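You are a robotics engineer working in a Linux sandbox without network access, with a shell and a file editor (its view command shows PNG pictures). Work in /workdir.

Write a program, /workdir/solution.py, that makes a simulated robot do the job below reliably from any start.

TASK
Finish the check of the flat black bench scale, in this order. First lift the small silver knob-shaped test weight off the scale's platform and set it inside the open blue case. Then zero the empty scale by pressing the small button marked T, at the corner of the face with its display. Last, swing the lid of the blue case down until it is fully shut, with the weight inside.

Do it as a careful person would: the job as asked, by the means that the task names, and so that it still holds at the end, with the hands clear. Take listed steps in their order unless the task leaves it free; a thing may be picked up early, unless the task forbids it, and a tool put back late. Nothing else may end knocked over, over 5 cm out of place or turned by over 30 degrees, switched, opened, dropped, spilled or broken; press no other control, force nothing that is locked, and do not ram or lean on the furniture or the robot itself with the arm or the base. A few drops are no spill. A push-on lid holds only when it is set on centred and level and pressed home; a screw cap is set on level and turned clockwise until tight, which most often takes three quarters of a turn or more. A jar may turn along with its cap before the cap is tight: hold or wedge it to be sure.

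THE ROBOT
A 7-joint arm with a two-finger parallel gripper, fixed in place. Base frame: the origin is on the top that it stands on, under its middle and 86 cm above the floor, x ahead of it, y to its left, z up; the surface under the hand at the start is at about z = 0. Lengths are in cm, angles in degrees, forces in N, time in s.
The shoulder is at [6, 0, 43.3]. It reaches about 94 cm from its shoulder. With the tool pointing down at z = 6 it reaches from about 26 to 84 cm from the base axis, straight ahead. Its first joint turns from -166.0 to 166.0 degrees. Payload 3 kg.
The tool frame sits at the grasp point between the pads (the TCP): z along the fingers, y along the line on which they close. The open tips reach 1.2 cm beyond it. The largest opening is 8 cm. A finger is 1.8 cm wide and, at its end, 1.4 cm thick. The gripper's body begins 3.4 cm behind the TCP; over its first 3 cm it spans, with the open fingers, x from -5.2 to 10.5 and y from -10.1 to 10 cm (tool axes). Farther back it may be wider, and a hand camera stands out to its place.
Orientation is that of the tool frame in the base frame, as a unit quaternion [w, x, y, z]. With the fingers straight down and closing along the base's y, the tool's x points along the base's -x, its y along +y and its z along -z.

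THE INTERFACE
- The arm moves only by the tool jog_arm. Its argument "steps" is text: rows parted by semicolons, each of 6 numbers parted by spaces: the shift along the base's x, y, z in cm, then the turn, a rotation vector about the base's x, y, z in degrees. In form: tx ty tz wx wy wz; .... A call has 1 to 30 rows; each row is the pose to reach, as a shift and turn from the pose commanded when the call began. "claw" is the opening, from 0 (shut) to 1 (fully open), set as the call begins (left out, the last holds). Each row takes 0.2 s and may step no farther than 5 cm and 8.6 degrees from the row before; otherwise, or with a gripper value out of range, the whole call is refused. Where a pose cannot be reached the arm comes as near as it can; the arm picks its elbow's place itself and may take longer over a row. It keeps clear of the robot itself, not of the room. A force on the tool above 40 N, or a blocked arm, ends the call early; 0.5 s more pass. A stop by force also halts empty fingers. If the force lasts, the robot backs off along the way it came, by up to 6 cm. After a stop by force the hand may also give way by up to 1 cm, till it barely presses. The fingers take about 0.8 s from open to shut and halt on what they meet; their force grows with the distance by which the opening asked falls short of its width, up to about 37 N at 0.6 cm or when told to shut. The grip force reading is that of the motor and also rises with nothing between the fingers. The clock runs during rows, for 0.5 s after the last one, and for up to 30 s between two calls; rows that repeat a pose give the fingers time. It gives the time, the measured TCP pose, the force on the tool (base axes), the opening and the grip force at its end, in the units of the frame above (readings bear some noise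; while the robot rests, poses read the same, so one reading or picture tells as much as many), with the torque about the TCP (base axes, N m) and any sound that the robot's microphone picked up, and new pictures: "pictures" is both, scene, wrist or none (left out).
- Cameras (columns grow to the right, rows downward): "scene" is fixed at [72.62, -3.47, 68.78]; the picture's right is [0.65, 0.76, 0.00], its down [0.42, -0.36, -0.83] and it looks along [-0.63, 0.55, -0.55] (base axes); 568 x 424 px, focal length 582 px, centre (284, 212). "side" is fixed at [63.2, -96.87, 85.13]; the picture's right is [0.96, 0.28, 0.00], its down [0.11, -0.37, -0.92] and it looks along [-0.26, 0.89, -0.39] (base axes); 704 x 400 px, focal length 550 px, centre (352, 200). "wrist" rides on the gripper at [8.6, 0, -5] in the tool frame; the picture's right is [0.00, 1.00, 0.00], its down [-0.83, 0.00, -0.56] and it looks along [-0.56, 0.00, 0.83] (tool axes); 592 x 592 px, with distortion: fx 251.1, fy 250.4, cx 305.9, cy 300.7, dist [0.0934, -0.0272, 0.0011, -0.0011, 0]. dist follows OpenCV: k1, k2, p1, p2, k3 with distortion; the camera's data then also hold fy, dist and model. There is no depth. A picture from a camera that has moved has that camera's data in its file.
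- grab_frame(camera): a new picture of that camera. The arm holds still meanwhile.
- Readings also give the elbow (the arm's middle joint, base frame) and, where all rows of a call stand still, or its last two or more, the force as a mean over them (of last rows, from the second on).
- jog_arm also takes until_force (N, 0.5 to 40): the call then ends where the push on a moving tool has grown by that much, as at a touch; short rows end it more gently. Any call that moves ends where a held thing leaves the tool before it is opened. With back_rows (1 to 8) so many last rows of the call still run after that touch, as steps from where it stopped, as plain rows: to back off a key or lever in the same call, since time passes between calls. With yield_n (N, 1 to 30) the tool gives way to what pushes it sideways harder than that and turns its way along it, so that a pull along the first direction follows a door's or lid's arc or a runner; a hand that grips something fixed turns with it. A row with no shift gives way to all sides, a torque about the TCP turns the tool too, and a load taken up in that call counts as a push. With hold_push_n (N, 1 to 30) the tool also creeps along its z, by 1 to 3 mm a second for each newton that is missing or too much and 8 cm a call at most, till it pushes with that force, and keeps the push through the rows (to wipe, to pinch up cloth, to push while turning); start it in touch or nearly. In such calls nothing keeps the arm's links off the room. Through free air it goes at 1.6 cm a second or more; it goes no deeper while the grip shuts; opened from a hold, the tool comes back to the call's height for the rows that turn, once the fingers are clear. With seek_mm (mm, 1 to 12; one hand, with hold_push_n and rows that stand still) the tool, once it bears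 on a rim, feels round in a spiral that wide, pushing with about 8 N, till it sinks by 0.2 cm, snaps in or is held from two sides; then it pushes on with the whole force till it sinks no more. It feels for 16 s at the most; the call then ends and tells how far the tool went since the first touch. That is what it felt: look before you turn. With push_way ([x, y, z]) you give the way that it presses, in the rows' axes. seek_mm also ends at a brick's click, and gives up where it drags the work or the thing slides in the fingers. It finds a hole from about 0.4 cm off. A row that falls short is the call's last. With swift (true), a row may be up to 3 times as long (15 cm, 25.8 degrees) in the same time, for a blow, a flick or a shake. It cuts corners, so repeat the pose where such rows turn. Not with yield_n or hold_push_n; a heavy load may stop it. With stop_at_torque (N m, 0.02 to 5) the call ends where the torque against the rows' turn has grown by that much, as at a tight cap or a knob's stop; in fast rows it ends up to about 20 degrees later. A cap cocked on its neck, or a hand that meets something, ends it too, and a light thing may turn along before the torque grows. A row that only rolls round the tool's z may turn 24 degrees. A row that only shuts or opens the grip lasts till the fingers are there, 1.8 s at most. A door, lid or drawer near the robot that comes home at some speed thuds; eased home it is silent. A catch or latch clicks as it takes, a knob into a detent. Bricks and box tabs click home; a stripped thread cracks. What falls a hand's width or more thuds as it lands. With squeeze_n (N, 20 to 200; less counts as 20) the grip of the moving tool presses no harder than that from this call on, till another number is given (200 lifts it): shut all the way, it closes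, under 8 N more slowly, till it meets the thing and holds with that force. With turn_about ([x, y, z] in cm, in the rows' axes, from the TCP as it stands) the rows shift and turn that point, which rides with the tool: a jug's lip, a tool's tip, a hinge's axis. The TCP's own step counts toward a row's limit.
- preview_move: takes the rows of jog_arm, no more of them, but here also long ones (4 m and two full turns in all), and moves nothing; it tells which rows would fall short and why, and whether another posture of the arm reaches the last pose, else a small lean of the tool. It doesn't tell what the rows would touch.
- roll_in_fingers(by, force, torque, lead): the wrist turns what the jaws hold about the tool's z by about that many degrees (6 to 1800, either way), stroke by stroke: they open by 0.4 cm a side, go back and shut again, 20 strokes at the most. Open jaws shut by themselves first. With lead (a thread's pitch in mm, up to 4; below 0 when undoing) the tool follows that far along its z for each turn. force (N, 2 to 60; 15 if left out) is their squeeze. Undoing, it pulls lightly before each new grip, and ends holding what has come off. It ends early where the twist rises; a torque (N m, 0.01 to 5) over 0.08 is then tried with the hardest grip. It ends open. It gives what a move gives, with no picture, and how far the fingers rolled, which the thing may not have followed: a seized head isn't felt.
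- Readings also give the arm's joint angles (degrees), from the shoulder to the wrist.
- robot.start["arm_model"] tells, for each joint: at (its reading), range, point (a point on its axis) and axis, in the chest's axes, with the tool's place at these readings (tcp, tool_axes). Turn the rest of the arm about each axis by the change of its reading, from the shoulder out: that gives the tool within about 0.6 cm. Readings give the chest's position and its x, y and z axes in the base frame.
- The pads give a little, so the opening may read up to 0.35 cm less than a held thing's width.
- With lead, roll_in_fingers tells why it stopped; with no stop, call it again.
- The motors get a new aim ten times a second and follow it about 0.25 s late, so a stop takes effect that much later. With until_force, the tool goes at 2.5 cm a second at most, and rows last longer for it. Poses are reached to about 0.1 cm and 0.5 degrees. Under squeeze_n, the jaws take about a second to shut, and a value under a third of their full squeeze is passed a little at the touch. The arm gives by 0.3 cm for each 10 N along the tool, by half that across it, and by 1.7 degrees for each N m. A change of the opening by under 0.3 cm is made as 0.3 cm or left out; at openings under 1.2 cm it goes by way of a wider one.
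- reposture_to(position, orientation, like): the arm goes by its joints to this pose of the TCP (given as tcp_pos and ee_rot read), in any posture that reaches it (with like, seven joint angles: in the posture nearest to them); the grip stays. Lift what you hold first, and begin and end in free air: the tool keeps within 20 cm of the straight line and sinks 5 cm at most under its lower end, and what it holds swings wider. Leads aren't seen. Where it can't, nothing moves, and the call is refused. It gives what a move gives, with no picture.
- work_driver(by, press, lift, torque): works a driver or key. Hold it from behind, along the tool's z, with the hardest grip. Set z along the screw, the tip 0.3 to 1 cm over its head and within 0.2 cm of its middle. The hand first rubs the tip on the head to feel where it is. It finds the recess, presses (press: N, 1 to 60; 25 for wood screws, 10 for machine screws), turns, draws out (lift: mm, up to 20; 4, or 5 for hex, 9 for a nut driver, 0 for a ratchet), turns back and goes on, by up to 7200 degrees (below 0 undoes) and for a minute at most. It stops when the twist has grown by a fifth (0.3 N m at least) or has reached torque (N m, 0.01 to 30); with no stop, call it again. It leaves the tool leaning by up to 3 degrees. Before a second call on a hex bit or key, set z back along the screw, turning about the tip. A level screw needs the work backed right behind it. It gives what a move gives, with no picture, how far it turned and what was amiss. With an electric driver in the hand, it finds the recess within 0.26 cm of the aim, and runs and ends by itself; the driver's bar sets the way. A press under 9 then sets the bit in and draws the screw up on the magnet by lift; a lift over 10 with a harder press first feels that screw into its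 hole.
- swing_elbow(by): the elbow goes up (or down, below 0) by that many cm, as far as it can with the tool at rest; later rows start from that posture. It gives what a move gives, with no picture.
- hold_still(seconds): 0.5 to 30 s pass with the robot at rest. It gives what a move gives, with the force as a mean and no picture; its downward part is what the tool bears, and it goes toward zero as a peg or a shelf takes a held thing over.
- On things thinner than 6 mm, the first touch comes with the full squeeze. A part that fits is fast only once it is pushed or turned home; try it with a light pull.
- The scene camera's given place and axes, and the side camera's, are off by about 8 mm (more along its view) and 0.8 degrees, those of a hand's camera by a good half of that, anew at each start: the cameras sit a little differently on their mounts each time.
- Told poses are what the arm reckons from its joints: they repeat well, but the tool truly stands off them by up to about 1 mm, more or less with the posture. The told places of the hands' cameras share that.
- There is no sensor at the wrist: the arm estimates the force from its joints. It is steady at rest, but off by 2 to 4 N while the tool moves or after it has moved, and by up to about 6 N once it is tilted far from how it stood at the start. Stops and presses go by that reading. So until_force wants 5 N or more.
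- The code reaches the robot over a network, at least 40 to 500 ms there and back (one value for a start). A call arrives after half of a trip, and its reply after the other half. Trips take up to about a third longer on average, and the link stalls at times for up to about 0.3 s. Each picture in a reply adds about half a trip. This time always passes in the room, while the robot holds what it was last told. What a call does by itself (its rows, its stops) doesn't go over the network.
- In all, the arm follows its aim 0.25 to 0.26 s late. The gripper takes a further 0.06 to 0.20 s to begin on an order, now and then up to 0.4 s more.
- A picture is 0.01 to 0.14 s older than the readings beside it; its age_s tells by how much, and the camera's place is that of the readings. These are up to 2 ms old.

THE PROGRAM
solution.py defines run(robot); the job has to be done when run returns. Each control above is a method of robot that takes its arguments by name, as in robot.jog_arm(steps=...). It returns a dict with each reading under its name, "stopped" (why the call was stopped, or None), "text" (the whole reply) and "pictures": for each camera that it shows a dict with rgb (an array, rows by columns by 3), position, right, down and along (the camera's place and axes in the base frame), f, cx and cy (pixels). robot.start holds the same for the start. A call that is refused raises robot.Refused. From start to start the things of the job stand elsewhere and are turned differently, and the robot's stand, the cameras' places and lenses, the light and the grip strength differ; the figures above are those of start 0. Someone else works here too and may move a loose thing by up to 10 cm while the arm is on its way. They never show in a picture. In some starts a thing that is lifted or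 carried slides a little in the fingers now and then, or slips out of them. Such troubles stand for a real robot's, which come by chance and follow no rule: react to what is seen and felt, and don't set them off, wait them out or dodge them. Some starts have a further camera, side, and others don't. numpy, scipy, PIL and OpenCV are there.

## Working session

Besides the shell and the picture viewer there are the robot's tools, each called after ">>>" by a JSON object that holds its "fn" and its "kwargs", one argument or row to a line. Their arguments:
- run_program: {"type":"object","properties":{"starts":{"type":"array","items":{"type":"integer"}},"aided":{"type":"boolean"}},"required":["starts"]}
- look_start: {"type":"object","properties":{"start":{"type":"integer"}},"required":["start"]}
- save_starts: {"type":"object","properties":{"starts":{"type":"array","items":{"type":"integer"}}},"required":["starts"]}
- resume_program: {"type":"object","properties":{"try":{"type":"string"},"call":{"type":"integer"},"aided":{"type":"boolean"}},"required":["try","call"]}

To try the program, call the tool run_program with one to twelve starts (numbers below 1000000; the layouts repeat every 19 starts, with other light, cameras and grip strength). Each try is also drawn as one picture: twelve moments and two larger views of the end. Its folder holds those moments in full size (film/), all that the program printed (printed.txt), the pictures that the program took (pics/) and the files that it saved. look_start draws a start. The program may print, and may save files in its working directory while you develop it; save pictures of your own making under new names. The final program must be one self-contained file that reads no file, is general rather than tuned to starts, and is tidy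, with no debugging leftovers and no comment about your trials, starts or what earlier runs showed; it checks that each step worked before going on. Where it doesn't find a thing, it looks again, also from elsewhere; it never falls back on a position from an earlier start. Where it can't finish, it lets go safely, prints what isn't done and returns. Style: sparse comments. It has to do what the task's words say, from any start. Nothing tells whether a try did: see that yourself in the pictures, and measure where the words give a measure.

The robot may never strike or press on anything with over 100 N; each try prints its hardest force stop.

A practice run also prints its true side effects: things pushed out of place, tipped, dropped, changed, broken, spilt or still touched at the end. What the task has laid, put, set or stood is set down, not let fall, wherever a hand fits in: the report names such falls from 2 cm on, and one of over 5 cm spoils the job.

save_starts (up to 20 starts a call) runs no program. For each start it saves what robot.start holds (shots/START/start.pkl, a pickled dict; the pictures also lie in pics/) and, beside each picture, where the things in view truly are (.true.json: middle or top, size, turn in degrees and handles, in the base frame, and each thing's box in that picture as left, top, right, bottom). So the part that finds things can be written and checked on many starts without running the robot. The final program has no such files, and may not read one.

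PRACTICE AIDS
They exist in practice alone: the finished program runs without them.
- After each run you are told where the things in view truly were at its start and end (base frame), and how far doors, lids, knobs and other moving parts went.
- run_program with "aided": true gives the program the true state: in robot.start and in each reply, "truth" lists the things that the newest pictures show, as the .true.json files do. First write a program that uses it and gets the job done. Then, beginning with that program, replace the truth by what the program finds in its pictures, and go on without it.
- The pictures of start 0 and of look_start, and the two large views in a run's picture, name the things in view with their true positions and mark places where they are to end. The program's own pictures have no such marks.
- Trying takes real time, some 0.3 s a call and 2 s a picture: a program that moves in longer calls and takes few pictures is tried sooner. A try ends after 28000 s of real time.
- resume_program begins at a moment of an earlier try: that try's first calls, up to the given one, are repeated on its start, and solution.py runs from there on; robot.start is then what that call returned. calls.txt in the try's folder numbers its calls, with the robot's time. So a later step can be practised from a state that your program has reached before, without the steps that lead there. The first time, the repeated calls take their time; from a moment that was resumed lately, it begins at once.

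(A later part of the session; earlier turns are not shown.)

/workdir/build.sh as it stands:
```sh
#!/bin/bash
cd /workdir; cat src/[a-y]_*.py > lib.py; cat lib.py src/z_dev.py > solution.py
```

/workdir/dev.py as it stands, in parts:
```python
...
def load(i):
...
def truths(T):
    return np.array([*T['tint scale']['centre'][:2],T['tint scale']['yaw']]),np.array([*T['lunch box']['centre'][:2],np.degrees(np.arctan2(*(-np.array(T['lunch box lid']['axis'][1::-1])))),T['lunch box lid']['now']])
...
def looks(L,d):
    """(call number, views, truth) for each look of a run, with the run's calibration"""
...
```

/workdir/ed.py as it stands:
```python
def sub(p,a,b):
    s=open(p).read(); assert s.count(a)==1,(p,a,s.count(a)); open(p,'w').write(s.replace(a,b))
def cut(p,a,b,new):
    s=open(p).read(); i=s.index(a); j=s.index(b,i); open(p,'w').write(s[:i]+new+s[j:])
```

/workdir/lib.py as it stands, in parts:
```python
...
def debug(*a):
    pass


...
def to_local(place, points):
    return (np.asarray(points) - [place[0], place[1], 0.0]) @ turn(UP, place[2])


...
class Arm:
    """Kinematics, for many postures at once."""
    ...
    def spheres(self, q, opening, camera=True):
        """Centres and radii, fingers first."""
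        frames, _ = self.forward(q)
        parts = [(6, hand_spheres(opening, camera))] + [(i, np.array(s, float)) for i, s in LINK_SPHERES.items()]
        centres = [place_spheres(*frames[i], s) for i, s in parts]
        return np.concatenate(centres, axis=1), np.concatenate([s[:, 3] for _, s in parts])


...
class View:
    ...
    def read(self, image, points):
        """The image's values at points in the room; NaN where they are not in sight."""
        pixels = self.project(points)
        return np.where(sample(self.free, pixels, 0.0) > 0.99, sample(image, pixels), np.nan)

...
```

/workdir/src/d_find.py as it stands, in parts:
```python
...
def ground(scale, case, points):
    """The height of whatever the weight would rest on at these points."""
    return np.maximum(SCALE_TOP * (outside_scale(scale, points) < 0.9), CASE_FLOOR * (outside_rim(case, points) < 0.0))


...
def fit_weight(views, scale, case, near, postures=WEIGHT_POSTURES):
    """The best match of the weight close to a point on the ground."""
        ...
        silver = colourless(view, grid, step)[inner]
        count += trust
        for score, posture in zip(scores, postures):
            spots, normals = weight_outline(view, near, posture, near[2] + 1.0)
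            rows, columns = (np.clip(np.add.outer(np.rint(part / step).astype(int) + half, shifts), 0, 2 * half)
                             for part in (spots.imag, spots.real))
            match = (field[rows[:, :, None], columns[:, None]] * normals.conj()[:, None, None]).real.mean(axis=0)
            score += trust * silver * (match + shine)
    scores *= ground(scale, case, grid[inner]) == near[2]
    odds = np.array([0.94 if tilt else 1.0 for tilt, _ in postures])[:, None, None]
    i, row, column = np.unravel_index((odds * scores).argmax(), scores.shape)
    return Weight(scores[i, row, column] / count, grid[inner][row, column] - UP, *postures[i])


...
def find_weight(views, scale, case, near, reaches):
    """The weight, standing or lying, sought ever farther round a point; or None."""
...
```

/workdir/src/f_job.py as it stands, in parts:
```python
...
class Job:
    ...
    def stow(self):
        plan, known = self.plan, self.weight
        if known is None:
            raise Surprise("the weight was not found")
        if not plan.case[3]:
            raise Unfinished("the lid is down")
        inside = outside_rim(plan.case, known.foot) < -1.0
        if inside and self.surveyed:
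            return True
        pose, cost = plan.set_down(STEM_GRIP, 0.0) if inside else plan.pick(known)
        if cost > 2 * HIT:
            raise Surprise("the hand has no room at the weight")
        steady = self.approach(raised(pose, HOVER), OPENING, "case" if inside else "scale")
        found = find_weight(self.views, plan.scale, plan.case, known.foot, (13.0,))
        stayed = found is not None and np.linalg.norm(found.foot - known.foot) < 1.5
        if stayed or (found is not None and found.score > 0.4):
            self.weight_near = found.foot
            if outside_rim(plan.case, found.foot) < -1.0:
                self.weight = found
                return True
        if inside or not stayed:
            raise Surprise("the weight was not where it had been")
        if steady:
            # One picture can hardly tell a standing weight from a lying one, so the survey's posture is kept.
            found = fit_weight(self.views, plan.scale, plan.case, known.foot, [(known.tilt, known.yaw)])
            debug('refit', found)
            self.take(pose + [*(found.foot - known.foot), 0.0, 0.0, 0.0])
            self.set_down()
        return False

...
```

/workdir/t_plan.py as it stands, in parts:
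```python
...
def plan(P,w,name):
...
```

```bash
cd /workdir && python - <<'E'
from ed import *
J='src/f_job.py'
sub(J,'''        if inside or not stayed:
''','''        if inside or not stayed:
            plan.failed_picks.append(pose)
''')
E
./build.sh; cat > t_steady.py <<'E'
"""How much consecutive estimates differ, and how near the scores come to their thresholds."""
import sys,re,numpy as np
rows=[]; low=[]
for d in sys.argv[1:]:
    last={}
    try: L=open(d+'/debug.txt').read().splitlines()
    except FileNotFoundError: continue
    touched=False
    for l in L:
        if 'until_force=15' in l or 'until_force=10' in l or 'HOOK belief' in l or l.startswith('pressed') and 'case' in last and last['case'][3]==0: last.pop('case',None)
        if 'HOOK belief' in l: last.clear()
        m=re.match(r'(case|scale) \[(.*?)\] (\[.*\])',l)
        if m:
            p=np.array(m[2].split(),float); sc=eval(m[3]); k=m[1]
            low.append((max(sc),k,d))
            if k in last and max(sc)>(0.4 if k=='case' else 0.6):
                q=last[k]; rows.append((round(np.linalg.norm(p[:2]-q[:2])+np.radians(abs((p[2]-q[2]+180)%360-180))*15,2),k,d,max(sc),len(p)==4 and p[3]!=q[3]))
            if max(sc)>(0.4 if k=='case' else 0.6): last[k]=p
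print(len(rows)); [print(*r) for r in sorted(rows)[-8:]]
for k in ('case','scale'): print(k,[(s,d[5:]) for s,kk,d in sorted(low) if kk==k][:8])
E
python t_steady.py runs/011_* runs/018_* runs/019_*
```

```text
689
0.55 case runs/018_start92 0.5 False
0.56 case runs/011_start62 0.66 False
0.57 case runs/019_start103 0.67 False
0.59 case runs/018_start86 0.59 False
0.64 case runs/018_start84 0.62 False
0.66 case runs/018_start77 0.72 False
0.74 case runs/011_start62 0.61 False
0.91 case runs/011_start62 0.68 False
case [(0.4, '018_start87'), (0.46, '018_start87'), (0.47, '018_start87'), (0.49, '018_start81'), (0.5, '011_start59'), (0.5, '018_start92'), (0.51, '011_start57'), (0.51, '018_start81')]
scale [(0.58, '011_start59'), (0.72, '018_start87'), (0.75, '018_start87'), (0.77, '019_start110'), (0.78, '018_start81'), (0.78, '018_start87'), (0.78, '018_start93'), (0.79, '018_start87')]
```

>>> {"fn": "run_program", "kwargs": {
  "starts": [120,126,127,128,129,130,131,132,133,134,135,136]
}}

```text
start 120: the program ran to its end; ended at 367 s after 172 calls; force stops 0; side effects: none; picture: runs/022_start120/film.png
truly, at the start (base frame, cm): cabinet knob middle [14.4, 36.5, 3.2], turned 53.0 degrees; lunch box top [39.4, 53.1, 0.4], turned 135.0 degrees; tint scale tare button middle [25.4, 38.0, 1.9], slid to -0.0 (shut 0.0, open 0.2); lunch box lid middle [31.5, 45.2, 11.0], turned to 105.0 degrees (shut 0.0, open 105.0); tint scale middle [15.4, 40.2, 0.9], turned 45.0 degrees
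truly, at the end (base frame, cm): cabinet knob middle [14.4, 36.5, 3.2], turned 53.0 degrees; lunch box top [39.4, 53.1, 0.4], turned 135.0 degrees; tint scale tare button middle [25.4, 38.0, 1.9], slid to -0.0 (shut 0.0, open 0.2); lunch box lid middle [31.5, 45.2, 11.0], turned to 105.0 degrees (shut 0.0, open 105.0); tint scale middle [15.4, 40.2, 0.9], turned 45.0 degrees; lunch box middle [39.4, 53.1, 2.2], turned 135.0 degrees; electrical tape roll middle [28.3, 28.3, 1.0], turned -135.0 degrees
truly, parts that move: tint scale tare button slides from 0 (shut) to 2 (open) mm: -0 at the start, -0 to -0 on the way, -0 at the end; lunch box lid turns from 0 (shut) to 105 (open) degrees: 105 at the start, 105 to 105 on the way, 105 at the end
Not done (the weight was not gripped): set the weight in the case, zero the scale, shut the lid

start 126: the program ran to its end; ended at 397 s after 170 calls; force stops 0; side effects: none; picture: runs/022_start126/film.png
truly, at the start (base frame, cm): cabinet knob middle [20.9, 39.1, 3.2], turned -146.0 degrees; lunch box top [26.7, 61.8, 0.4], turned -108.0 degrees; tint scale tare button middle [25.4, 38.0, 1.9], slid to -0.0 (shut 0.0, open 0.2); lunch box lid middle [37.3, 58.3, 11.0], turned to 105.0 degrees (shut 0.0, open 105.0); tint scale middle [15.4, 40.2, 0.9], turned 45.0 degrees; lunch box middle [26.7, 61.8, 2.2], turned -108.0 degrees; electrical tape roll middle [28.3, 28.3, 1.0], turned -135.0 degrees
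truly, at the end (base frame, cm): cabinet knob middle [20.9, 39.1, 3.2], turned -146.0 degrees; lunch box top [26.7, 61.8, 0.4], turned -108.0 degrees; tint scale tare button middle [25.4, 38.0, 1.9], slid to -0.0 (shut 0.0, open 0.2); lunch box lid middle [37.3, 58.3, 11.0], turned to 105.0 degrees (shut 0.0, open 105.0); tint scale middle [15.4, 40.2, 0.9], turned 45.0 degrees; lunch box middle [26.7, 61.8, 2.2], turned -108.0 degrees; electrical tape roll middle [28.3, 28.3, 1.0], turned -135.0 degrees
truly, parts that move: tint scale tare button slides from 0 (shut) to 2 (open) mm: -0 at the start, -0 to -0 on the way, -0 at the end; lunch box lid turns from 0 (shut) to 105 (open) degrees: 105 at the start, 105 to 105 on the way, 105 at the end
Not done (the weight was not gripped): set the weight in the case, zero the scale, shut the lid

start 127: the program ran to its end; ended at 24 s after 10 calls; force stops 10, the hardest at 42 N; side effects: none; picture: runs/022_start127/film.png
truly, at the start (base frame, cm): cabinet knob middle [10.2, 41.1, 3.2], turned 88.0 degrees; lunch box top [24.4, 60.5, 0.4], turned -51.0 degrees; tint scale tare button middle [25.4, 30.9, 1.9], slid to -0.0 (shut 0.0, open 0.2); lunch box lid middle [33.1, 67.5, 11.0], turned to 105.0 degrees (shut 0.0, open 105.0); tint scale middle [15.4, 33.1, 0.9], turned 45.0 degrees
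truly, at the end (base frame, cm): cabinet knob middle [10.2, 41.1, 3.2], turned 88.0 degrees; lunch box top [24.4, 60.5, 0.4], turned -51.0 degrees; tint scale tare button middle [25.4, 30.9, 1.9], slid to -0.0 (shut 0.0, open 0.2); lunch box lid middle [33.1, 67.5, 11.0], turned to 105.0 degrees (shut 0.0, open 105.0); tint scale middle [15.4, 33.1, 0.9], turned 45.0 degrees
truly, parts that move: tint scale tare button slides from 0 (shut) to 2 (open) mm: -0 at the start, -0 to -0 on the way, -0 at the end; lunch box lid turns from 0 (shut) to 105 (open) degrees: 105 at the start, 105 to 105 on the way, 105 at the end
Not done (the force on the tool passed its limit at 40 N (the readings are from after the stop); the commanded pose is now the measured one): set the weight in the case, zero the scale, shut the lid

start 128: the program ran to its end; ended at 344 s after 170 calls; force stops 0; side effects: none; picture: runs/022_start128/film.png
truly, at the start (base frame, cm): cabinet knob middle [21.1, 40.9, 3.2], turned 41.0 degrees; lunch box top [31.9, 62.2, 0.4], turned 116.0 degrees; tint scale tare button middle [25.4, 38.0, 1.9], slid to -0.0 (shut 0.0, open 0.2); lunch box lid middle [21.9, 57.2, 11.0], turned to 105.0 degrees (shut 0.0, open 105.0); tint scale middle [15.4, 40.2, 0.9], turned 45.0 degrees; electrical tape roll middle [28.3, 28.3, 1.0], turned -135.0 degrees; lunch box middle [31.9, 62.2, 2.2], turned 116.0 degrees
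truly, at the end (base frame, cm): cabinet knob middle [21.1, 40.9, 3.2], turned 41.0 degrees; lunch box top [31.9, 62.2, 0.4], turned 116.0 degrees; tint scale tare button middle [25.4, 38.0, 1.9], slid to -0.0 (shut 0.0, open 0.2); lunch box lid middle [21.9, 57.2, 11.0], turned to 105.0 degrees (shut 0.0, open 105.0); tint scale middle [15.4, 40.2, 0.9], turned 45.0 degrees; lunch box middle [31.9, 62.2, 2.2], turned 116.0 degrees; electrical tape roll middle [28.3, 28.3, 1.0], turned -135.0 degrees
truly, parts that move: tint scale tare button slides from 0 (shut) to 2 (open) mm: -0 at the start, -0 to -0 on the way, -0 at the end; lunch box lid turns from 0 (shut) to 105 (open) degrees: 105 at the start, 105 to 105 on the way, 105 at the end
Not done (the weight was not gripped): set the weight in the case, zero the scale, shut the lid

start 129: the program ran to its end; ended at 410 s after 172 calls; force stops 0; side effects: none; picture: runs/022_start129/film.png
truly, at the start (base frame, cm): cabinet knob middle [19.5, 37.8, 3.2], turned -131.0 degrees; lunch box top [39.9, 52.6, 0.4], turned 26.0 degrees; tint scale tare button middle [25.4, 38.0, 1.9], slid to -0.0 (shut 0.0, open 0.2); lunch box lid middle [35.0, 62.7, 11.0], turned to 105.0 degrees (shut 0.0, open 105.0); tint scale middle [15.4, 40.2, 0.9], turned 45.0 degrees
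truly, at the end (base frame, cm): cabinet knob middle [19.5, 37.8, 3.2], turned -131.0 degrees; lunch box top [39.9, 52.6, 0.4], turned 26.0 degrees; tint scale tare button middle [25.4, 38.0, 1.9], slid to -0.0 (shut 0.0, open 0.2); lunch box lid middle [35.0, 62.7, 11.0], turned to 105.0 degrees (shut 0.0, open 105.0); tint scale middle [15.4, 40.2, 0.9], turned 45.0 degrees; lunch box middle [39.9, 52.6, 2.2], turned 26.0 degrees; electrical tape roll middle [28.3, 28.3, 1.0], turned -135.0 degrees
truly, parts that move: tint scale tare button slides from 0 (shut) to 2 (open) mm: -0 at the start, -0 to -0 on the way, -0 at the end; lunch box lid turns from 0 (shut) to 105 (open) degrees: 105 at the start, 105 to 105 on the way, 105 at the end
Not done (the weight was not gripped): set the weight in the case, zero the scale, shut the lid

start 130: the program ran to its end; ended at 378 s after 170 calls; force stops 0; side effects: none; picture: runs/022_start130/film.png
truly, at the start (base frame, cm): cabinet knob middle [21.7, 42.1, 3.2], turned -53.0 degrees; lunch box top [45.3, 47.0, 0.4], turned 136.0 degrees; tint scale tare button middle [28.9, 34.5, 1.9], slid to -0.0 (shut 0.0, open 0.2); lunch box lid middle [37.6, 39.0, 11.0], turned to 105.0 degrees (shut 0.0, open 105.0); tint scale middle [19.0, 36.6, 0.9], turned 45.0 degrees; electrical tape roll middle [31.8, 24.7, 1.0], turned -135.0 degrees
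truly, at the end (base frame, cm): cabinet knob middle [21.7, 42.1, 3.2], turned -53.0 degrees; lunch box top [45.3, 47.0, 0.4], turned 136.0 degrees; tint scale tare button middle [28.9, 34.5, 1.9], slid to -0.0 (shut 0.0, open 0.2); lunch box lid middle [37.6, 39.0, 11.0], turned to 105.0 degrees (shut 0.0, open 105.0); tint scale middle [19.0, 36.6, 0.9], turned 45.0 degrees; electrical tape roll middle [31.8, 24.7, 1.0], turned -135.0 degrees; lunch box middle [45.3, 47.0, 2.2], turned 136.0 degrees
truly, parts that move: tint scale tare button slides from 0 (shut) to 2 (open) mm: -0 at the start, -0 to -0 on the way, -0 at the end; lunch box lid turns from 0 (shut) to 105 (open) degrees: 105 at the start, 105 to 105 on the way, 105 at the end
Not done (the weight was not gripped): set the weight in the case, zero the scale, shut the lid

start 131: the program ran to its end; ended at 346 s after 170 calls; force stops 0; side effects: none; picture: runs/022_start131/film.png
truly, at the start (base frame, cm): cabinet knob middle [20.9, 29.9, 3.2], turned 172.0 degrees; lunch box top [47.9, 42.5, 0.4], turned 23.0 degrees; tint scale tare button middle [28.9, 34.5, 1.9], slid to -0.0 (shut 0.0, open 0.2); lunch box lid middle [43.5, 52.8, 11.0], turned to 105.0 degrees (shut 0.0, open 105.0); lunch box middle [47.9, 42.5, 2.2], turned 23.0 degrees; electrical tape roll middle [31.8, 24.7, 1.0], turned -135.0 degrees
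truly, at the end (base frame, cm): cabinet knob middle [19.9, 30.1, 3.2], turned 159.0 degrees; lunch box top [47.9, 42.5, 0.4], turned 23.0 degrees; tint scale tare button middle [28.9, 34.5, 1.9], slid to -0.0 (shut 0.0, open 0.2); lunch box lid middle [43.5, 52.8, 11.0], turned to 105.0 degrees (shut 0.0, open 105.0); tint scale middle [19.0, 36.6, 0.9], turned 45.0 degrees; electrical tape roll middle [31.8, 24.7, 1.0], turned -135.0 degrees; lunch box middle [47.9, 42.5, 2.2], turned 23.0 degrees
truly, parts that move: tint scale tare button slides from 0 (shut) to 2 (open) mm: -0 at the start, -0 to -0 on the way, -0 at the end; lunch box lid turns from 0 (shut) to 105 (open) degrees: 105 at the start, 105 to 105 on the way, 105 at the end
Not done (the weight was not gripped): set the weight in the case, zero the scale, shut the lid

start 132: the program ran to its end; ended at 346 s after 170 calls; force stops 0; side effects: none; picture: runs/022_start132/film.png
truly, at the start (base frame, cm): cabinet knob middle [18.5, 35.6, 3.2], turned 147.0 degrees; lunch box top [24.5, 60.7, 0.4], turned 152.0 degrees; tint scale tare button middle [25.4, 30.9, 1.9], slid to -0.0 (shut 0.0, open 0.2); lunch box lid middle [19.3, 50.9, 11.0], turned to 105.0 degrees (shut 0.0, open 105.0); tint scale middle [15.4, 33.1, 0.9], turned 45.0 degrees
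truly, at the end (base frame, cm): cabinet knob middle [18.5, 35.6, 3.2], turned 147.0 degrees; lunch box top [24.5, 60.7, 0.4], turned 152.0 degrees; tint scale tare button middle [25.4, 30.9, 1.9], slid to -0.0 (shut 0.0, open 0.2); lunch box lid middle [19.3, 50.9, 11.0], turned to 105.0 degrees (shut 0.0, open 105.0); tint scale middle [15.4, 33.1, 0.9], turned 45.0 degrees; lunch box middle [24.5, 60.7, 2.2], turned 152.0 degrees; electrical tape roll middle [28.3, 21.2, 1.0], turned -135.0 degrees
truly, parts that move: tint scale tare button slides from 0 (shut) to 2 (open) mm: -0 at the start, -0 to -0 on the way, -0 at the end; lunch box lid turns from 0 (shut) to 105 (open) degrees: 105 at the start, 105 to 105 on the way, 105 at the end
Not done (the weight was not gripped): set the weight in the case, zero the scale, shut the lid

start 133: the program ran to its end; ended at 399 s after 153 calls; force stops 0; side effects: none; picture: runs/022_start133/film.png
truly, at the start (base frame, cm): cabinet knob middle [7.8, 45.7, 3.2], turned 87.0 degrees; lunch box top [33.4, 58.3, 0.4], turned 97.0 degrees; tint scale tare button middle [25.4, 38.0, 1.9], slid to -0.0 (shut 0.0, open 0.2); lunch box lid middle [22.3, 56.9, 11.0], turned to 105.0 degrees (shut 0.0, open 105.0); tint scale middle [15.4, 40.2, 0.9], turned 45.0 degrees
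truly, at the end (base frame, cm): tint scale tare button middle [25.4, 38.0, 1.9], slid to -0.0 (shut 0.0, open 0.2); lunch box lid middle [33.7, 58.4, 6.7], turned to -0.0 degrees (shut 0.0, open 105.0); tint scale middle [15.4, 40.2, 0.9], turned 45.0 degrees; lunch box middle [33.4, 58.4, 2.2], turned 97.0 degrees; electrical tape roll middle [28.3, 28.3, 1.0], turned -135.0 degrees
truly, parts that move: tint scale tare button slides from 0 (shut) to 2 (open) mm: -0 at the start, -0 to 1.5 on the way, -0 at the end; lunch box lid turns from 0 (shut) to 105 (open) degrees: 105 at the start, -0 to 105 on the way, -0 at the end

start 134: the program ran to its end; ended at 354 s after 170 calls; force stops 0; side effects: none; picture: runs/022_start134/film.png
truly, at the start (base frame, cm): cabinet knob middle [9.6, 37.3, 3.2], turned 162.0 degrees; lunch box top [31.0, 52.9, 0.4], turned -48.0 degrees; tint scale tare button middle [28.9, 34.5, 1.9], slid to -0.0 (shut 0.0, open 0.2); lunch box lid middle [39.3, 60.4, 11.0], turned to 105.0 degrees (shut 0.0, open 105.0); tint scale middle [19.0, 36.6, 0.9], turned 45.0 degrees; lunch box middle [31.0, 52.9, 2.2], turned -48.0 degrees; electrical tape roll middle [31.8, 24.7, 1.0], turned -135.0 degrees
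truly, at the end (base frame, cm): cabinet knob middle [9.6, 37.3, 3.2], turned 162.0 degrees; lunch box top [31.0, 52.9, 0.4], turned -48.0 degrees; tint scale tare button middle [28.9, 34.5, 1.9], slid to -0.0 (shut 0.0, open 0.2); lunch box lid middle [39.3, 60.4, 11.0], turned to 105.0 degrees (shut 0.0, open 105.0); tint scale middle [19.0, 36.6, 0.9], turned 45.0 degrees; lunch box middle [31.0, 52.9, 2.2], turned -48.0 degrees; electrical tape roll middle [31.8, 24.7, 1.0], turned -135.0 degrees
truly, parts that move: tint scale tare button slides from 0 (shut) to 2 (open) mm: -0 at the start, -0 to -0 on the way, -0 at the end; lunch box lid turns from 0 (shut) to 105 (open) degrees: 105 at the start, 105 to 105 on the way, 105 at the end
Not done (the weight was not gripped): set the weight in the case, zero the scale, shut the lid

start 135: the program ran to its end; ended at 322 s after 160 calls; force stops 0; side effects: knob nickel was dragged, not carried; picture: runs/022_start135/film.png
truly, at the start (base frame, cm): cabinet knob middle [19.8, 31.4, 3.2], turned -51.0 degrees; lunch box top [39.5, 47.9, 0.4], turned 47.0 degrees; tint scale tare button middle [25.4, 30.9, 1.9], slid to -0.0 (shut 0.0, open 0.2); lunch box lid middle [31.4, 55.6, 11.0], turned to 105.0 degrees (shut 0.0, open 105.0); tint scale middle [15.4, 33.1, 0.9], turned 45.0 degrees; electrical tape roll middle [28.3, 21.2, 1.0], turned -135.0 degrees
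truly, at the end (base frame, cm): cabinet knob middle [15.8, 32.8, 3.2], turned -113.0 degrees; lunch box top [39.5, 47.9, 0.4], turned 47.0 degrees; tint scale tare button middle [25.4, 30.9, 1.9], slid to -0.0 (shut 0.0, open 0.2); lunch box lid middle [31.4, 55.6, 11.0], turned to 105.0 degrees (shut 0.0, open 105.0); tint scale middle [15.4, 33.1, 0.9], turned 45.0 degrees; lunch box middle [39.5, 47.9, 2.2], turned 47.0 degrees; electrical tape roll middle [28.3, 21.2, 1.0], turned -135.0 degrees
truly, parts that move: tint scale tare button slides from 0 (shut) to 2 (open) mm: -0 at the start, -0 to -0 on the way, -0 at the end; lunch box lid turns from 0 (shut) to 105 (open) degrees: 105 at the start, 105 to 105 on the way, 105 at the end
Not done (stopped in row 6: the force on the tool changed by as much as was asked; the commanded pose now lies on the row's line, as far along as the tool got): set the weight in the case, zero the scale, shut the lid

start 136: the program ran to its end; ended at 423 s after 174 calls; force stops 0; side effects: none; picture: runs/022_start136/film.png
truly, at the start (base frame, cm): cabinet knob middle [22.2, 40.3, 3.2], turned -44.0 degrees; lunch box top [37.7, 55.1, 0.4], turned 115.0 degrees; tint scale tare button middle [25.4, 38.0, 1.9], slid to -0.0 (shut 0.0, open 0.2); lunch box lid middle [27.6, 50.3, 11.0], turned to 105.0 degrees (shut 0.0, open 105.0); tint scale middle [15.4, 40.2, 0.9], turned 45.0 degrees; electrical tape roll middle [28.3, 28.3, 1.0], turned -135.0 degrees
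truly, at the end (base frame, cm): cabinet knob middle [22.2, 40.3, 3.2], turned -44.0 degrees; lunch box top [37.7, 55.1, 0.4], turned 115.0 degrees; tint scale tare button middle [25.4, 38.0, 1.9], slid to -0.0 (shut 0.0, open 0.2); lunch box lid middle [27.6, 50.3, 11.0], turned to 105.0 degrees (shut 0.0, open 105.0); tint scale middle [15.4, 40.2, 0.9], turned 45.0 degrees; lunch box middle [37.7, 55.1, 2.2], turned 115.0 degrees; electrical tape roll middle [28.3, 28.3, 1.0], turned -135.0 degrees
truly, parts that move: tint scale tare button slides from 0 (shut) to 2 (open) mm: -0 at the start, -0 to -0 on the way, -0 at the end; lunch box lid turns from 0 (shut) to 105 (open) degrees: 105 at the start, 105 to 105 on the way, 105 at the end
Not done (the weight was not gripped): set the weight in the case, zero the scale, shut the lid
```

```bash
cd /workdir && python rep.py runs/022_* | cut -c1-330
```

```text
== runs/022_start120
id {0.96, 'display': 0.93, 0.92} | id {0.92, 'display': 0.97, 0.97} | width 0.00 | SURPRISE the weight was not gripped | width 0.00 | SURPRISE the weight was not gripped | width 0.00 | SURPRISE the weight was not gripped | width 0.00 | SURPRISE the weight was not gripped | width 0.00 | SURPRISE the weight was not gripped | width
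   case 0.83 scale 0.89 weight 0.96/0.21 0.62/0.24 0.95/0.25 0.61/0.25 0.93/0.22 0.58/0.25 0.96/0.24 0.58/0.25 0.95/0.21 0.62/0.24 0.94/0.25 0.61/0.24 0.96/0.23 0.61/0.25 0.95/0.25 0.62/0.25 0.94/0.24 0.6/0.25 0.96/0.24 0.62/0.25
== runs/022_start126
id {0.93, 'display': 0.9, 0.95} | id {0.94, 'display': 0.96, 0.91} | width 0.00 | SURPRISE the weight was not gripped | width 0.00 | SURPRISE the weight was not gripped | width 0.00 | SURPRISE the weight was not gripped | width 0.00 | SURPRISE the weight was not gripped | width 0.00 | SURPRISE the weight was not gripped | width 
   case 0.82 scale 0.93 weight 0.93/0.21 0.55/0.22 0.93/0.23 0.56/0.28 0.91/0.25 0.56/0.28 0.95/0.21 0.57/0.21 0.93/0.21 0.67/0.28 0.92/0.22 0.55/0.27 0.92/0.25 0.58/0.28 0.93/0.2 0.68/0.28 0.91/0.22 0.57/0.28 0.94/0.21 0.56/0.28
== runs/022_start127
id {0.92, 'display': 0.91, 0.94} | SURPRISE the force on the tool passed its limit at 40 N (the readings are from after the stop); the commanded pose is now the measured one | SURPRISE the force on the tool passed its limit at 40 N (the readings are from after the stop); the commanded pose is now the measured one | SURPRISE the 
   case 0 scale 0 weight
== runs/022_start128
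id {0.94, 'display': 0.93, 0.92} | id {0.92, 'display': 0.97, 0.95} | width 0.00 | SURPRISE the weight was not gripped | width 0.00 | SURPRISE the weight was not gripped | width 0.00 | SURPRISE the weight was not gripped | width 0.00 | SURPRISE the weight was not gripped | width 0.00 | SURPRISE the weight was not gripped | width
   case 0.71 scale 0.9 weight 0.92/0.23 0.59/0.24 0.91/0.23 0.59/0.23 0.92/0.27 0.6/0.22 0.92/0.22 0.6/0.23 0.92/0.21 0.6/0.23 0.92/0.24 0.6/0.24 0.92/0.25 0.59/0.24 0.91/0.21 0.6/0.24 0.91/0.22 0.59/0.23 0.91/0.24 0.59/0.23
== runs/022_start129
id {0.9, 'display': 0.85, 0.92} | id {0.94, 'display': 0.96, 0.89} | width 0.00 | SURPRISE the weight was not gripped | width 0.00 | SURPRISE the weight was not gripped | width 0.11 | SURPRISE the weight was not gripped | width 0.00 | SURPRISE the weight was not gripped | width 0.00 | SURPRISE the weight was not gripped | width 
   case 0.75 scale 0.9 weight 0.98/0.24 0.66/0.32 0.98/0.24 0.67/0.31 0.98/0.24 0.67/0.25 0.99/0.25 0.67/0.33 0.98/0.23 0.67/0.32 0.98/0.24 0.67/0.32 0.98/0.23 0.68/0.33 0.99/0.26 0.67/0.32 0.97/0.25 0.67/0.24 0.99/0.24 0.67/0.33
== runs/022_start130
id {0.95, 'display': 0.93, 0.96} | id {0.91, 'display': 0.97, 0.98} | width 0.00 | SURPRISE the weight was not gripped | width 0.00 | SURPRISE the weight was not gripped | width 0.00 | SURPRISE the weight was not gripped | width 0.00 | SURPRISE the weight was not gripped | width 0.00 | SURPRISE the weight was not gripped | width
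   case 0.81 scale 0.9 weight 0.88/0.23 0.6/0.18 0.93/0.18 0.61/0.2 0.93/0.17 0.6/0.18 0.87/0.18 0.6/0.18 0.94/0.17 0.6/0.18 0.94/0.18 0.61/0.19 0.93/0.16 0.56/0.19 0.93/0.18 0.6/0.21 0.94/0.18 0.6/0.19 0.86/0.18 0.6/0.17
== runs/022_start131
id {0.95, 'display': 0.92, 0.94} | id {0.94, 'display': 0.96, 0.92} | width 0.00 | SURPRISE the weight was not gripped | width 0.00 | SURPRISE the weight was not gripped | width 0.00 | SURPRISE the weight was not gripped | width 0.00 | SURPRISE the weight was not gripped | width 0.00 | SURPRISE the weight was not gripped | width
   case 0.84 scale 0.88 weight 0.79/0.23 0.61/0.25 0.82/0.24 0.64/0.21 0.9/0.26 0.67/0.22 0.93/0.23 0.54/0.2 0.92/0.24 0.66/0.22 0.92/0.21 0.67/0.2 0.92/0.25 0.68/0.2 0.92/0.24 0.67/0.21 0.91/0.24 0.68/0.22 0.92/0.23 0.63/0.21
== runs/022_start132
id {0.94, 'display': 0.93, 0.95} | id {0.95, 'display': 0.96, 0.96} | width 0.00 | SURPRISE the weight was not gripped | width 0.00 | SURPRISE the weight was not gripped | width 0.00 | SURPRISE the weight was not gripped | width 0.00 | SURPRISE the weight was not gripped | width 0.00 | SURPRISE the weight was not gripped | width
   case 0.75 scale 0.91 weight 0.94/0.22 0.61/0.2 0.92/0.28 0.61/0.23 0.9/0.28 0.61/0.19 0.93/0.21 0.62/0.2 0.92/0.23 0.61/0.18 0.91/0.29 0.6/0.19 0.91/0.27 0.61/0.2 0.92/0.23 0.61/0.2 0.91/0.24 0.6/0.21 0.92/0.26 0.61/0.19
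== runs/022_start133
id {0.93, 'display': 0.93, 0.91} | id {0.93, 'display': 0.97, 0.92} | width 0.00 | SURPRISE the weight was not gripped | width 0.00 | SURPRISE the weight was not gripped | width 0.00 | SURPRISE the weight was not gripped | width 0.00 | SURPRISE the weight was not gripped | width 0.00 | SURPRISE the weight was not gripped | width
   !!  #125 jog_arm 328.20 9 until_force=8.0 [25.32, 38.03, 3.13] 0.02 F [-1.1, 0.3, 2.2] [ 59  40  -1 141 -25  -1  23] stopped in row 9: the force on the tool changed by as much as was asked; the commanded pos heard: click stopped in row 9: the force on the tool changed by as much as was asked; the commanded pose now lies on th
 | pressed -0.17 1 | pressed -0.04 2 | cpu 67.29 t 398.10
   case 0.62 scale 0.88 weight 0.62/0.21 0.44/0.18 0.65/0.25 0.48/0.17 0.61/0.18 0.41/0.2 0.55/0.27 0.42/0.17 0.55/0.25 0.38/0.18 0.5/0.17 0.33/0.21 0.4/0.19 0.4/0.18
== runs/022_start134
id {0.97, 'display': 0.93, 0.89} | id {0.95, 'display': 0.97, 0.89} | width 0.00 | SURPRISE the weight was not gripped | width 0.00 | SURPRISE the weight was not gripped | width 0.00 | SURPRISE the weight was not gripped | width 0.00 | SURPRISE the weight was not gripped | width 0.00 | SURPRISE the weight was not gripped | width
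   case 0.81 scale 0.92 weight 0.92/0.22 0.64/0.25 0.87/0.21 0.66/0.25 0.93/0.24 0.63/0.22 0.84/0.22 0.66/0.22 0.92/0.23 0.64/0.23 0.91/0.23 0.65/0.22 0.94/0.23 0.64/0.21 0.88/0.21 0.65/0.2 0.93/0.23 0.63/0.23 0.82/0.22 0.63/0.23
== runs/022_start135
id {0.93, 'display': 0.93, 0.95} | id {0.92, 'display': 0.97, 0.93} | width 0.00 | SURPRISE the weight was not gripped | width 0.00 | SURPRISE the weight was not gripped | width 0.00 | SURPRISE the weight was not gripped | 
   !!  #64 jog_arm 137.90 8 until_force=8.0 [17.77, 30.22, 5.73] 4.97 F [-0.5, 0.4, 1.3] [ 70  32  -4 160  -9 -12 -59] stopped in row 6: the force on the tool changed by as much as was asked; the commanded pos stopped in row 6: the force on the tool changed by as much as was asked; the commanded pose now lies on the row's line, 
 | SURPRISE stopped in row 6: the force on the tool changed by as much as was asked; the commanded pose now lies on the row's line, as far alon | width 0.00 | SURPRISE the weight was not gripped | 
   !!  #96 jog_arm 200.10 8 until_force=8.0 [15.93, 30.86, 5.72] 5.00 F [-0.8, 0.4, 0.6] [ 70  32   4 160   9 -13 -41] stopped in row 6: the force on the tool changed by as much as was asked; the commanded pos stopped in row 6: the force on the tool changed by as much as was asked; the commanded pose now lies on the row's line, 
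 | SURPRISE stopped in row 6: the force on the tool changed by as much as was asked; the commanded pose now lies on the row's line, as far alon | width 0.00 | SURPRISE the weight was not gripped | 
   !!  #128 jog_arm 260.40 8 until_force=8.0 [14.15, 31.39, 5.72] 5.00 F [-1.3, 1.9, 1.8] [ 74  32   4 160   9 -13 -37] stopped in row 6: the force on the tool changed by as much as was asked; the commanded pos stopped in row 6: the force on the tool changed by as much as was asked; the commanded pose now lies on the row's line,
 | SURPRISE stopped in row 6: the force on the tool changed by as much as was asked; the commanded pose now lies on the row's line, as far alon | 
   !!  #143 jog_arm 289.40 8 until_force=8.0 [14.15, 31.38, 5.74] 5.00 F [-0.3, 1.6, 1.6] [ 73  32   6 160  14 -12 -41] stopped in row 6: the force on the tool changed by as much as was asked; the commanded pos stopped in row 6: the force on the tool changed by as much as was asked; the commanded pose now lies on the row's line,
 | SURPRISE stopped in row 6: the force on the tool changed by as much as was asked; the commanded pose now lies on the row's line, as far alon | 
   !!  #158 jog_arm 317.90 8 until_force=8.0 [14.1, 31.32, 5.69] 5.00 F [-1.5, 1.4, 3.0] [ 81  33  -9 160 -21 -13 -11] stopped in row 6: the force on the tool changed by as much as was asked; the commanded pos stopped in row 6: the force on the tool changed by as much as was asked; the commanded pose now lies on the row's line, 
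 | SURPRISE stopped in row 6: the force on the tool changed by as much as was asked; the commanded pose now lies on the row's line, as far alon | cpu 72.99 t 322.20
   case 0.82 scale 0.86 weight 0.91/0.25 0.71/0.22 0.91/0.23 0.7/0.23 0.91/0.2 0.69/0.24 0.88/0.23 0.65/0.19 0.87/0.23 0.66/0.24 0.87/0.22 0.73/0.23 0.9/0.23 0.72/0.25 0.92/0.23 0.7/0.24 0.89/0.24 0.7/0.25 0.89/0.23 0.71/0.25
== runs/022_start136
id {0.96, 'display': 0.92, 0.93} | id {0.92, 'display': 0.96, 0.91} | width 0.00 | SURPRISE the weight was not gripped | width 0.00 | SURPRISE the weight was not gripped | width 0.00 | SURPRISE the weight was not gripped | width 0.00 | SURPRISE the weight was not gripped | width 0.00 | SURPRISE the weight was not gripped | width
   case 0.82 scale 0.92 weight 0.94/0.23 0.67/0.23 0.96/0.23 0.67/0.23 0.95/0.24 0.68/0.24 0.96/0.21 0.67/0.23 0.95/0.2 0.67/0.25 0.95/0.21 0.67/0.24 0.95/0.21 0.67/0.24 0.96/0.21 0.67/0.24 0.95/0.21 0.67/0.23 0.95/0.2 0.68/0.25
```

```bash
cd /workdir && grep -E '^(refit|weight|pick)|#1[4-9] ' runs/022_start120/debug.txt | cut -c1-170 | head -12; echo; cut -c1-250 runs/022_start127/debug.txt | head -12; python - <<'E'
import pickle
L=pickle.load(open('runs/022_start127/log.pkl','rb'))
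s=L[0][2]; print(s['tcp_pos'],s['ee_rot'],s['joint angles'],s['elbow'])
print(L[1][1]); print(L[1][2]['text'])
E
```

```text
weight (0.96, [14.3, 36.4, 1.8], 0.0, 0.0) (0.21, [26.9, 38.3, 1.8], 0.0, 0.0) (0.2, [5.3, 40.5, 1.8], 115.0, 140.0)
pick [14.35 36.43  4.25 75.    0.    8.  ] place (array([40.47, 53.98,  2.85,  9.16,  0.  ,  8.  ]), np.float64(2.5207047603128987)) 3.99
weight (0.62, [14.4, 35.9, 1.8], 115.0, 80.0) (0.24, [5.3, 40.1, 1.8], 115.0, 100.0) (0.2, [17.1, 28.6, 1.8], 0.0, 0.0)
refit Weight(score=np.float64(-0.0), foot=array([12.85, 34.93,  1.8 ]), tilt=0.0, yaw=0.0)
  #14 jog_arm 39.00 3 [12.88, 34.94, 7.2] 5.01 F [0.7, 2.7, -0.4] [ 75  28   2 153  -6   8   8] 
  #15 jog_arm 41.50 8 until_force=8.0 [12.86, 34.93, 4.29] 5.01 F [-0.7, 0.5, 0.9] [ 75  34   2 150  -6   3   8] 
  #16 jog_arm 43.70 5 claw=0.0 [12.87, 34.93, 4.3] 0.00 F [-0.7, 0.4, 1.0] [ 75  34   2 150  -6   3   8] 
  #17 jog_arm 46.00 5 claw=0.625 [12.87, 34.93, 4.3] 5.01 F [-0.6, 0.5, 1.0] [ 75  34   2 150  -6   3   8] 
  #18 jog_arm 47.90 6 [13.01, 35.59, 9.24] 5.01 F [-1.5, 0.5, 1.8] [ 73  24   4 154  -6  11   7] 
  #19 jog_arm 50.80 11 claw=1.0 [25.1, 45.37, 29.52] 8.01 F [0.8, 0.4, -1.2] [ 60   3   7 138   0  40 -20] 
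weight (0.95, [14.3, 36.4, 1.8], 0.0, 0.0) (0.25, [11.8, 21.9, 0.0], 115.0, 0.0) (0.22, [26.8, 38.4, 1.8], 0.0, 0.0)
pick [14.35 36.43  4.25 75.    0.    8.  ] place (array([40.46, 53.99,  2.85,  9.16,  0.  ,  8.  ]), np.float64(2.5207886607455263)) 3.99

identify [14.83 32.94 45.44] [ 23.84  60.11 309.29 105.74] {'scale': 0.92, 'display': 0.91, 'case': 0.94} {'scene': [0.53, 0.4, -0.72, -0.31, 0.35, 0.08], 'wrist': [0.03, -0.21, 1.18, -0.07, 0.6, 0.0], 'side': [-0.36, 0.4, 0.46, -0.8, 0.79, -0.16]}
  #1 reposture_to 7.00 1 [-11.56, 31.74, 31.84] 8.00 F [1.1, 0.2, 0.9] [   7   56  110  154  -56   69 -194] the force on the tool passed its limit at 40 N (the readings are from after the stop); the stops so far: 1, the hardest at 40 N
SURPRISE the force on the tool passed its limit at 40 N (the readings are from after the stop); the commanded pose is now the measured one
  #2 reposture_to 8.80 1 [-10.98, 32.03, 31.66] 8.00 F [0.1, 1.3, 0.4] [   6   56  109  155  -56   68 -193] the force on the tool passed its limit at 40 N (the readings are from after the stop); the stops so far: 2, the hardest at 40 N
SURPRISE the force on the tool passed its limit at 40 N (the readings are from after the stop); the commanded pose is now the measured one
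  #3 reposture_to 10.90 1 [-10.79, 31.99, 31.57] 8.00 F [-0.3, 0.4, -0.8] [   5   56  110  155  -56   67 -191] the force on the tool passed its limit at 40 N (the readings are from after the stop); the stops so far: 3, the hardest at 40 N
SURPRISE the force on the tool passed its limit at 40 N (the readings are from after the stop); the commanded pose is now the measured one
  #4 reposture_to 12.80 1 [-10.39, 32.05, 31.2] 8.00 F [-0.6, 1.4, 0.4] [   4   56  109  156  -56   66 -189] the force on the tool passed its limit at 42 N (the readings are from after the stop); the stops so far: 4, the hardest at 42 N
SURPRISE the force on the tool passed its limit at 42 N (the readings are from after the stop); the commanded pose is now the measured one
  #5 reposture_to 14.50 1 [-9.92, 32.13, 30.98] 8.00 F [0.9, -1.0, 1.2] [   2   56  109  156  -57   65 -186] the force on the tool passed its limit at 40 N (the readings are from after the stop); the stops so far: 5, the hardest at 42 N
SURPRISE the force on the tool passed its limit at 40 N (the readings are from after the stop); the commanded pose is now the measured one
  #6 reposture_to 16.50 1 [-9.42, 32.44, 30.78] 8.00 F [-1.1, -0.3, 1.4] [   2   55  108  156  -56   65 -185] the force on the tool passed its limit at 40 N (the readings are from after the stop); the stops so far: 6, the hardest at 42 N
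[-12.16, 31.28, 32.4] [0.0, 0.0, 1.0, 0.0] [7.1, 57.1, 111.3, 155.3, -57.2, 68.6, -197.7] [29.8, 10.7, 62.98]
{'position': [-8.238982951287428, 34.77769840965987, 29.861064224432724], 'orientation': [0.037516014271836595, 0.29740879837143963, 0.9509764798979737, -0.0760545199529294], 'like': [6.616475274288651, 46.39261498685897, 103.38798799504904, 148.91309530606085, -46.240040982949544, 65.95886467501502, -178.04226540488568]}
t: 7.0
tcp_pos: [-11.56, 31.74, 31.84]
ee_rot: [0.005, 0.048, 0.999, -0.017]
ft_force: [1.1, 0.2, 0.9]
torque: [-0.16, 0.13, 0.07]
grip_width: 8.0
gripper_force: 0.0
joint angles: [7.2, 55.9, 109.8, 154.3, -55.8, 68.6, -194.1]
elbow: [29.41, 10.8, 63.31]
chest position: [-0.01, -0.0, 43.3]
chest axes: [[1.0, 0.0, 0.0], [0.0, 1.0, 0.0], [0.0, 0.0, 1.0]]
stops so far: 1, the hardest at 40 N
stopped: the force on the tool passed its limit at 40 N (the readings are from after the stop); the commanded pose is now the measured one
```

View /workdir/runs/022_start127/film.png

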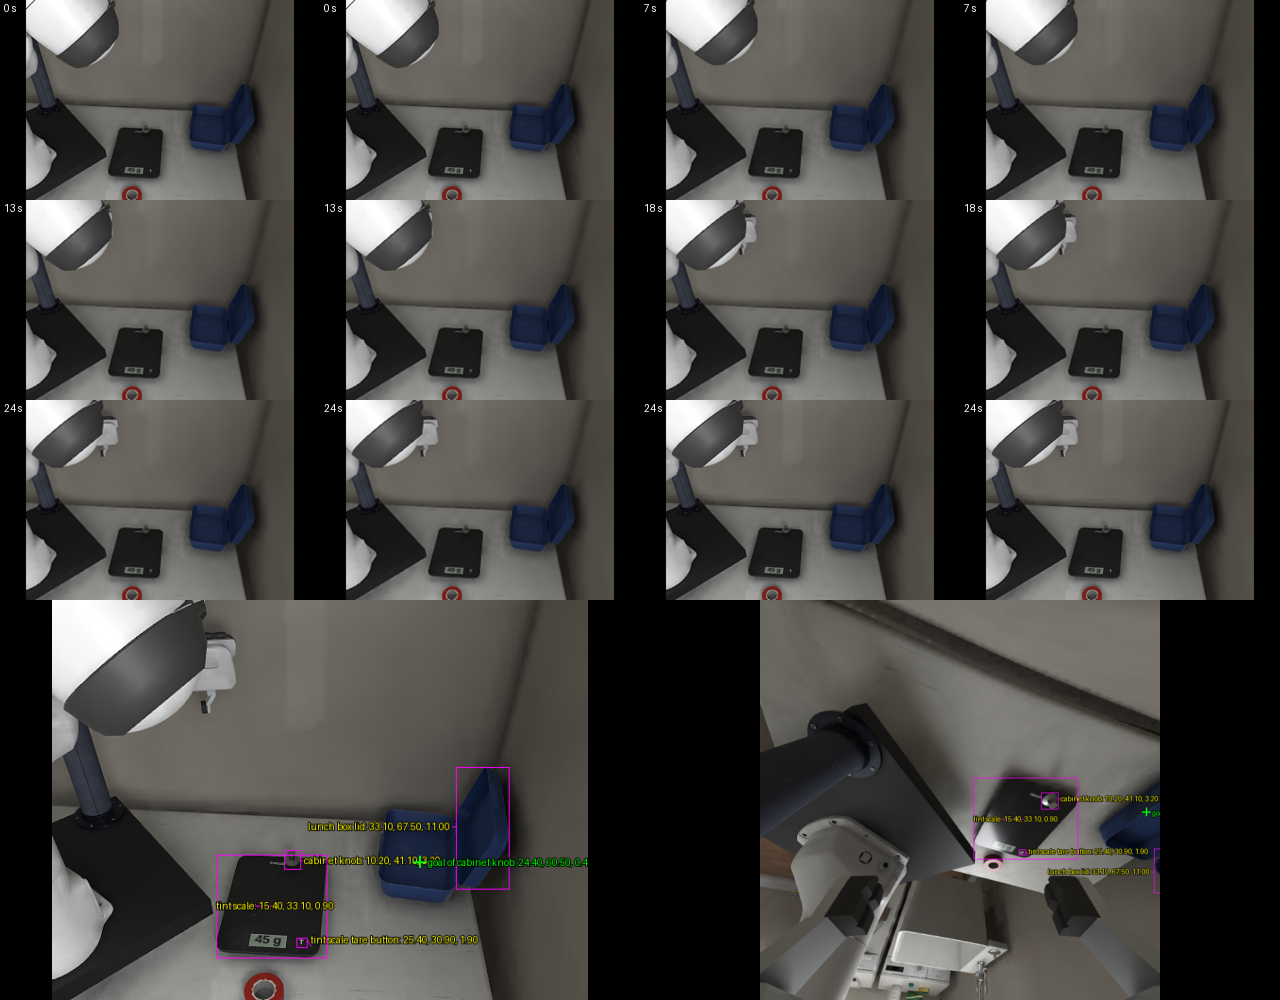

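```bash
cd /workdir && export OMP_NUM_THREADS=1 OPENBLAS_NUM_THREADS=1 && python - <<'E'
from ed import *
sub('src/d_find.py','scores *= ground(scale, case, grid[inner]) == near[2]','scores *= np.isclose(ground(scale, case, grid[inner]), near[2])')
E
./build.sh; cat > t_refit.py <<'E'
from dev import *; import lib as L, sys, re
for d in sys.argv[1:]:
    K=looks(L,d)
    if len(K)<5: continue
    t=open(d+'/debug.txt').read(); m=re.findall(r'identify \[(.*?)\] \[(.*?)\]',t)[-1]; ts,tc=(np.array(x.split(),float) for x in m)
    k=L.find_weight(sum([V for _,V,_ in K[1:4]],[]),ts,tc,ts,(15,)); f=L.fit_weight(K[4][1],ts,tc,k.foot,[(k.tilt,k.yaw)])
    print(d,k.foot,k.tilt,'%.2f'%f.score,f.foot)
E
python t_refit.py runs/022_start120 runs/022_start126 runs/022_start133
cat > t_first.py <<'E'
from dev import *; import lib as L, sys, glob,re
def starts():
    out={}
    for f in glob.glob('shots/*/start.pkl'): out[int(f.split('/')[1])]=pickle.load(open(f,'rb'))
    for f in glob.glob('runs/*/log.pkl'):
        n=int(re.findall(r'start(\d+)',f)[0])
        if n not in out and f[5:8] not in ('009','010','012','013','014','015','016','017'): out[n]=pickle.load(open(f,'rb'))[0][2]
    for s in out.values(): s.pop('pictures',None)
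    return out
if __name__=='__main__':
    S=starts(); pickle.dump(S,open('v/starts.pkl','wb')); rows=[]
    for n,s in S.items():
        ts,tc=truths(load(n%19)[1]); arm=L.Arm(s); c,r=arm.spheres(np.array(s['joint angles']),8.0); l=L.to_local(ts,c[0])
        g=np.minimum(40.7-l[:,0],27.3-l[:,1])-r
        rows.append((g.min().round(1),n,n%19,s['tcp_pos'],np.round(s['ee_rot'],2).tolist(),np.round(s['joint angles']).astype(int).tolist()))
    print(len(rows)); [print(*r) for r in sorted(rows)[:14]]; print(np.percentile([r[0] for r in rows],[10,25,50,75,90]))
    P=np.array([r[3] for r in rows]); print(P.min(0),P.max(0))
E
python t_first.py
```

```text
runs/022_start120 [14.35 36.43  1.8 ] 0.0 0.64 [14.65 36.63  1.8 ]
runs/022_start126 [20.81 39.1   1.8 ] 0.0 0.58 [21.01 39.2   1.8 ]
runs/022_start133 [ 7.61 45.61  1.8 ] 0.0 0.43 [ 7.91 45.61  1.8 ]
84
0.7 133 0 [-11.46, 39.44, 34.39] [0.0, 0.0, 1.0, 0.0] [108, -13, 6, 147, 2, 46, 112]
0.8 45 7 [68.89, -8.3, 33.96] [0.0, 0.0, 1.0, 0.0] [-27, 21, 22, 105, -9, 55, -2]
0.9 48 10 [-5.92, 37.57, 35.99] [0.0, 0.0, 1.0, 0.0] [88, -22, 20, 152, 10, 49, 100]
0.9 112 17 [3.79, 47.15, 32.08] [0.0, 0.0, 1.0, 0.0] [71, -4, 22, 141, 2, 43, 91]
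0.9 127 13 [-12.16, 31.28, 32.4] [0.0, 0.0, 1.0, 0.0] [7, 57, 111, 155, -57, 69, -198]
1.7 83 7 [30.01, 28.0, 41.42] [0.0, 0.0, 1.0, 0.0] [47, -31, 2, 152, 2, 59, 48]
1.7 103 8 [3.7, 45.9, 31.21] [0.0, -0.0, 1.0, 0.0] [69, -5, 24, 143, 3, 41, 91]
1.9 7 7 [18.93, 27.74, 35.1] [0.0, -0.0, 1.0, 0.0] [18, -55, 49, 164, 43, 66, 31]
2.1 39 1 [2.99, 44.81, 34.65] [0.0, 0.0, 1.0, 0.0] [54, -13, 40, 143, 12, 47, 85]
2.7 60 3 [-7.67, 40.32, 39.73] [0.0, 0.0, 1.0, 0.0] [81, -21, 27, 144, 11, 56, 100]
3.0 42 4 [3.6, 51.26, 33.27] [0.0, 0.0, 1.0, 0.0] [93, 2, 0, 132, 0, 46, 93]
3.2 1 1 [-7.43, 32.8, 42.12] [-0.0, 0.0, 1.0, -0.0] [21, 96, 123, 145, -65, 113, -190]
3.2 81 5 [4.3, 44.48, 40.33] [0.0, 0.0, 1.0, -0.0] [61, -18, 30, 140, 11, 56, 84]
3.5 120 6 [-6.32, 40.57, 32.57] [0.0, 0.0, 1.0, 0.0] [67, -16, 40, 149, 14, 44, 96]
[ 2.28  6.38 16.3  21.07 28.18]
[-12.16  -8.3   31.21] [68.89 52.03 42.12]
```

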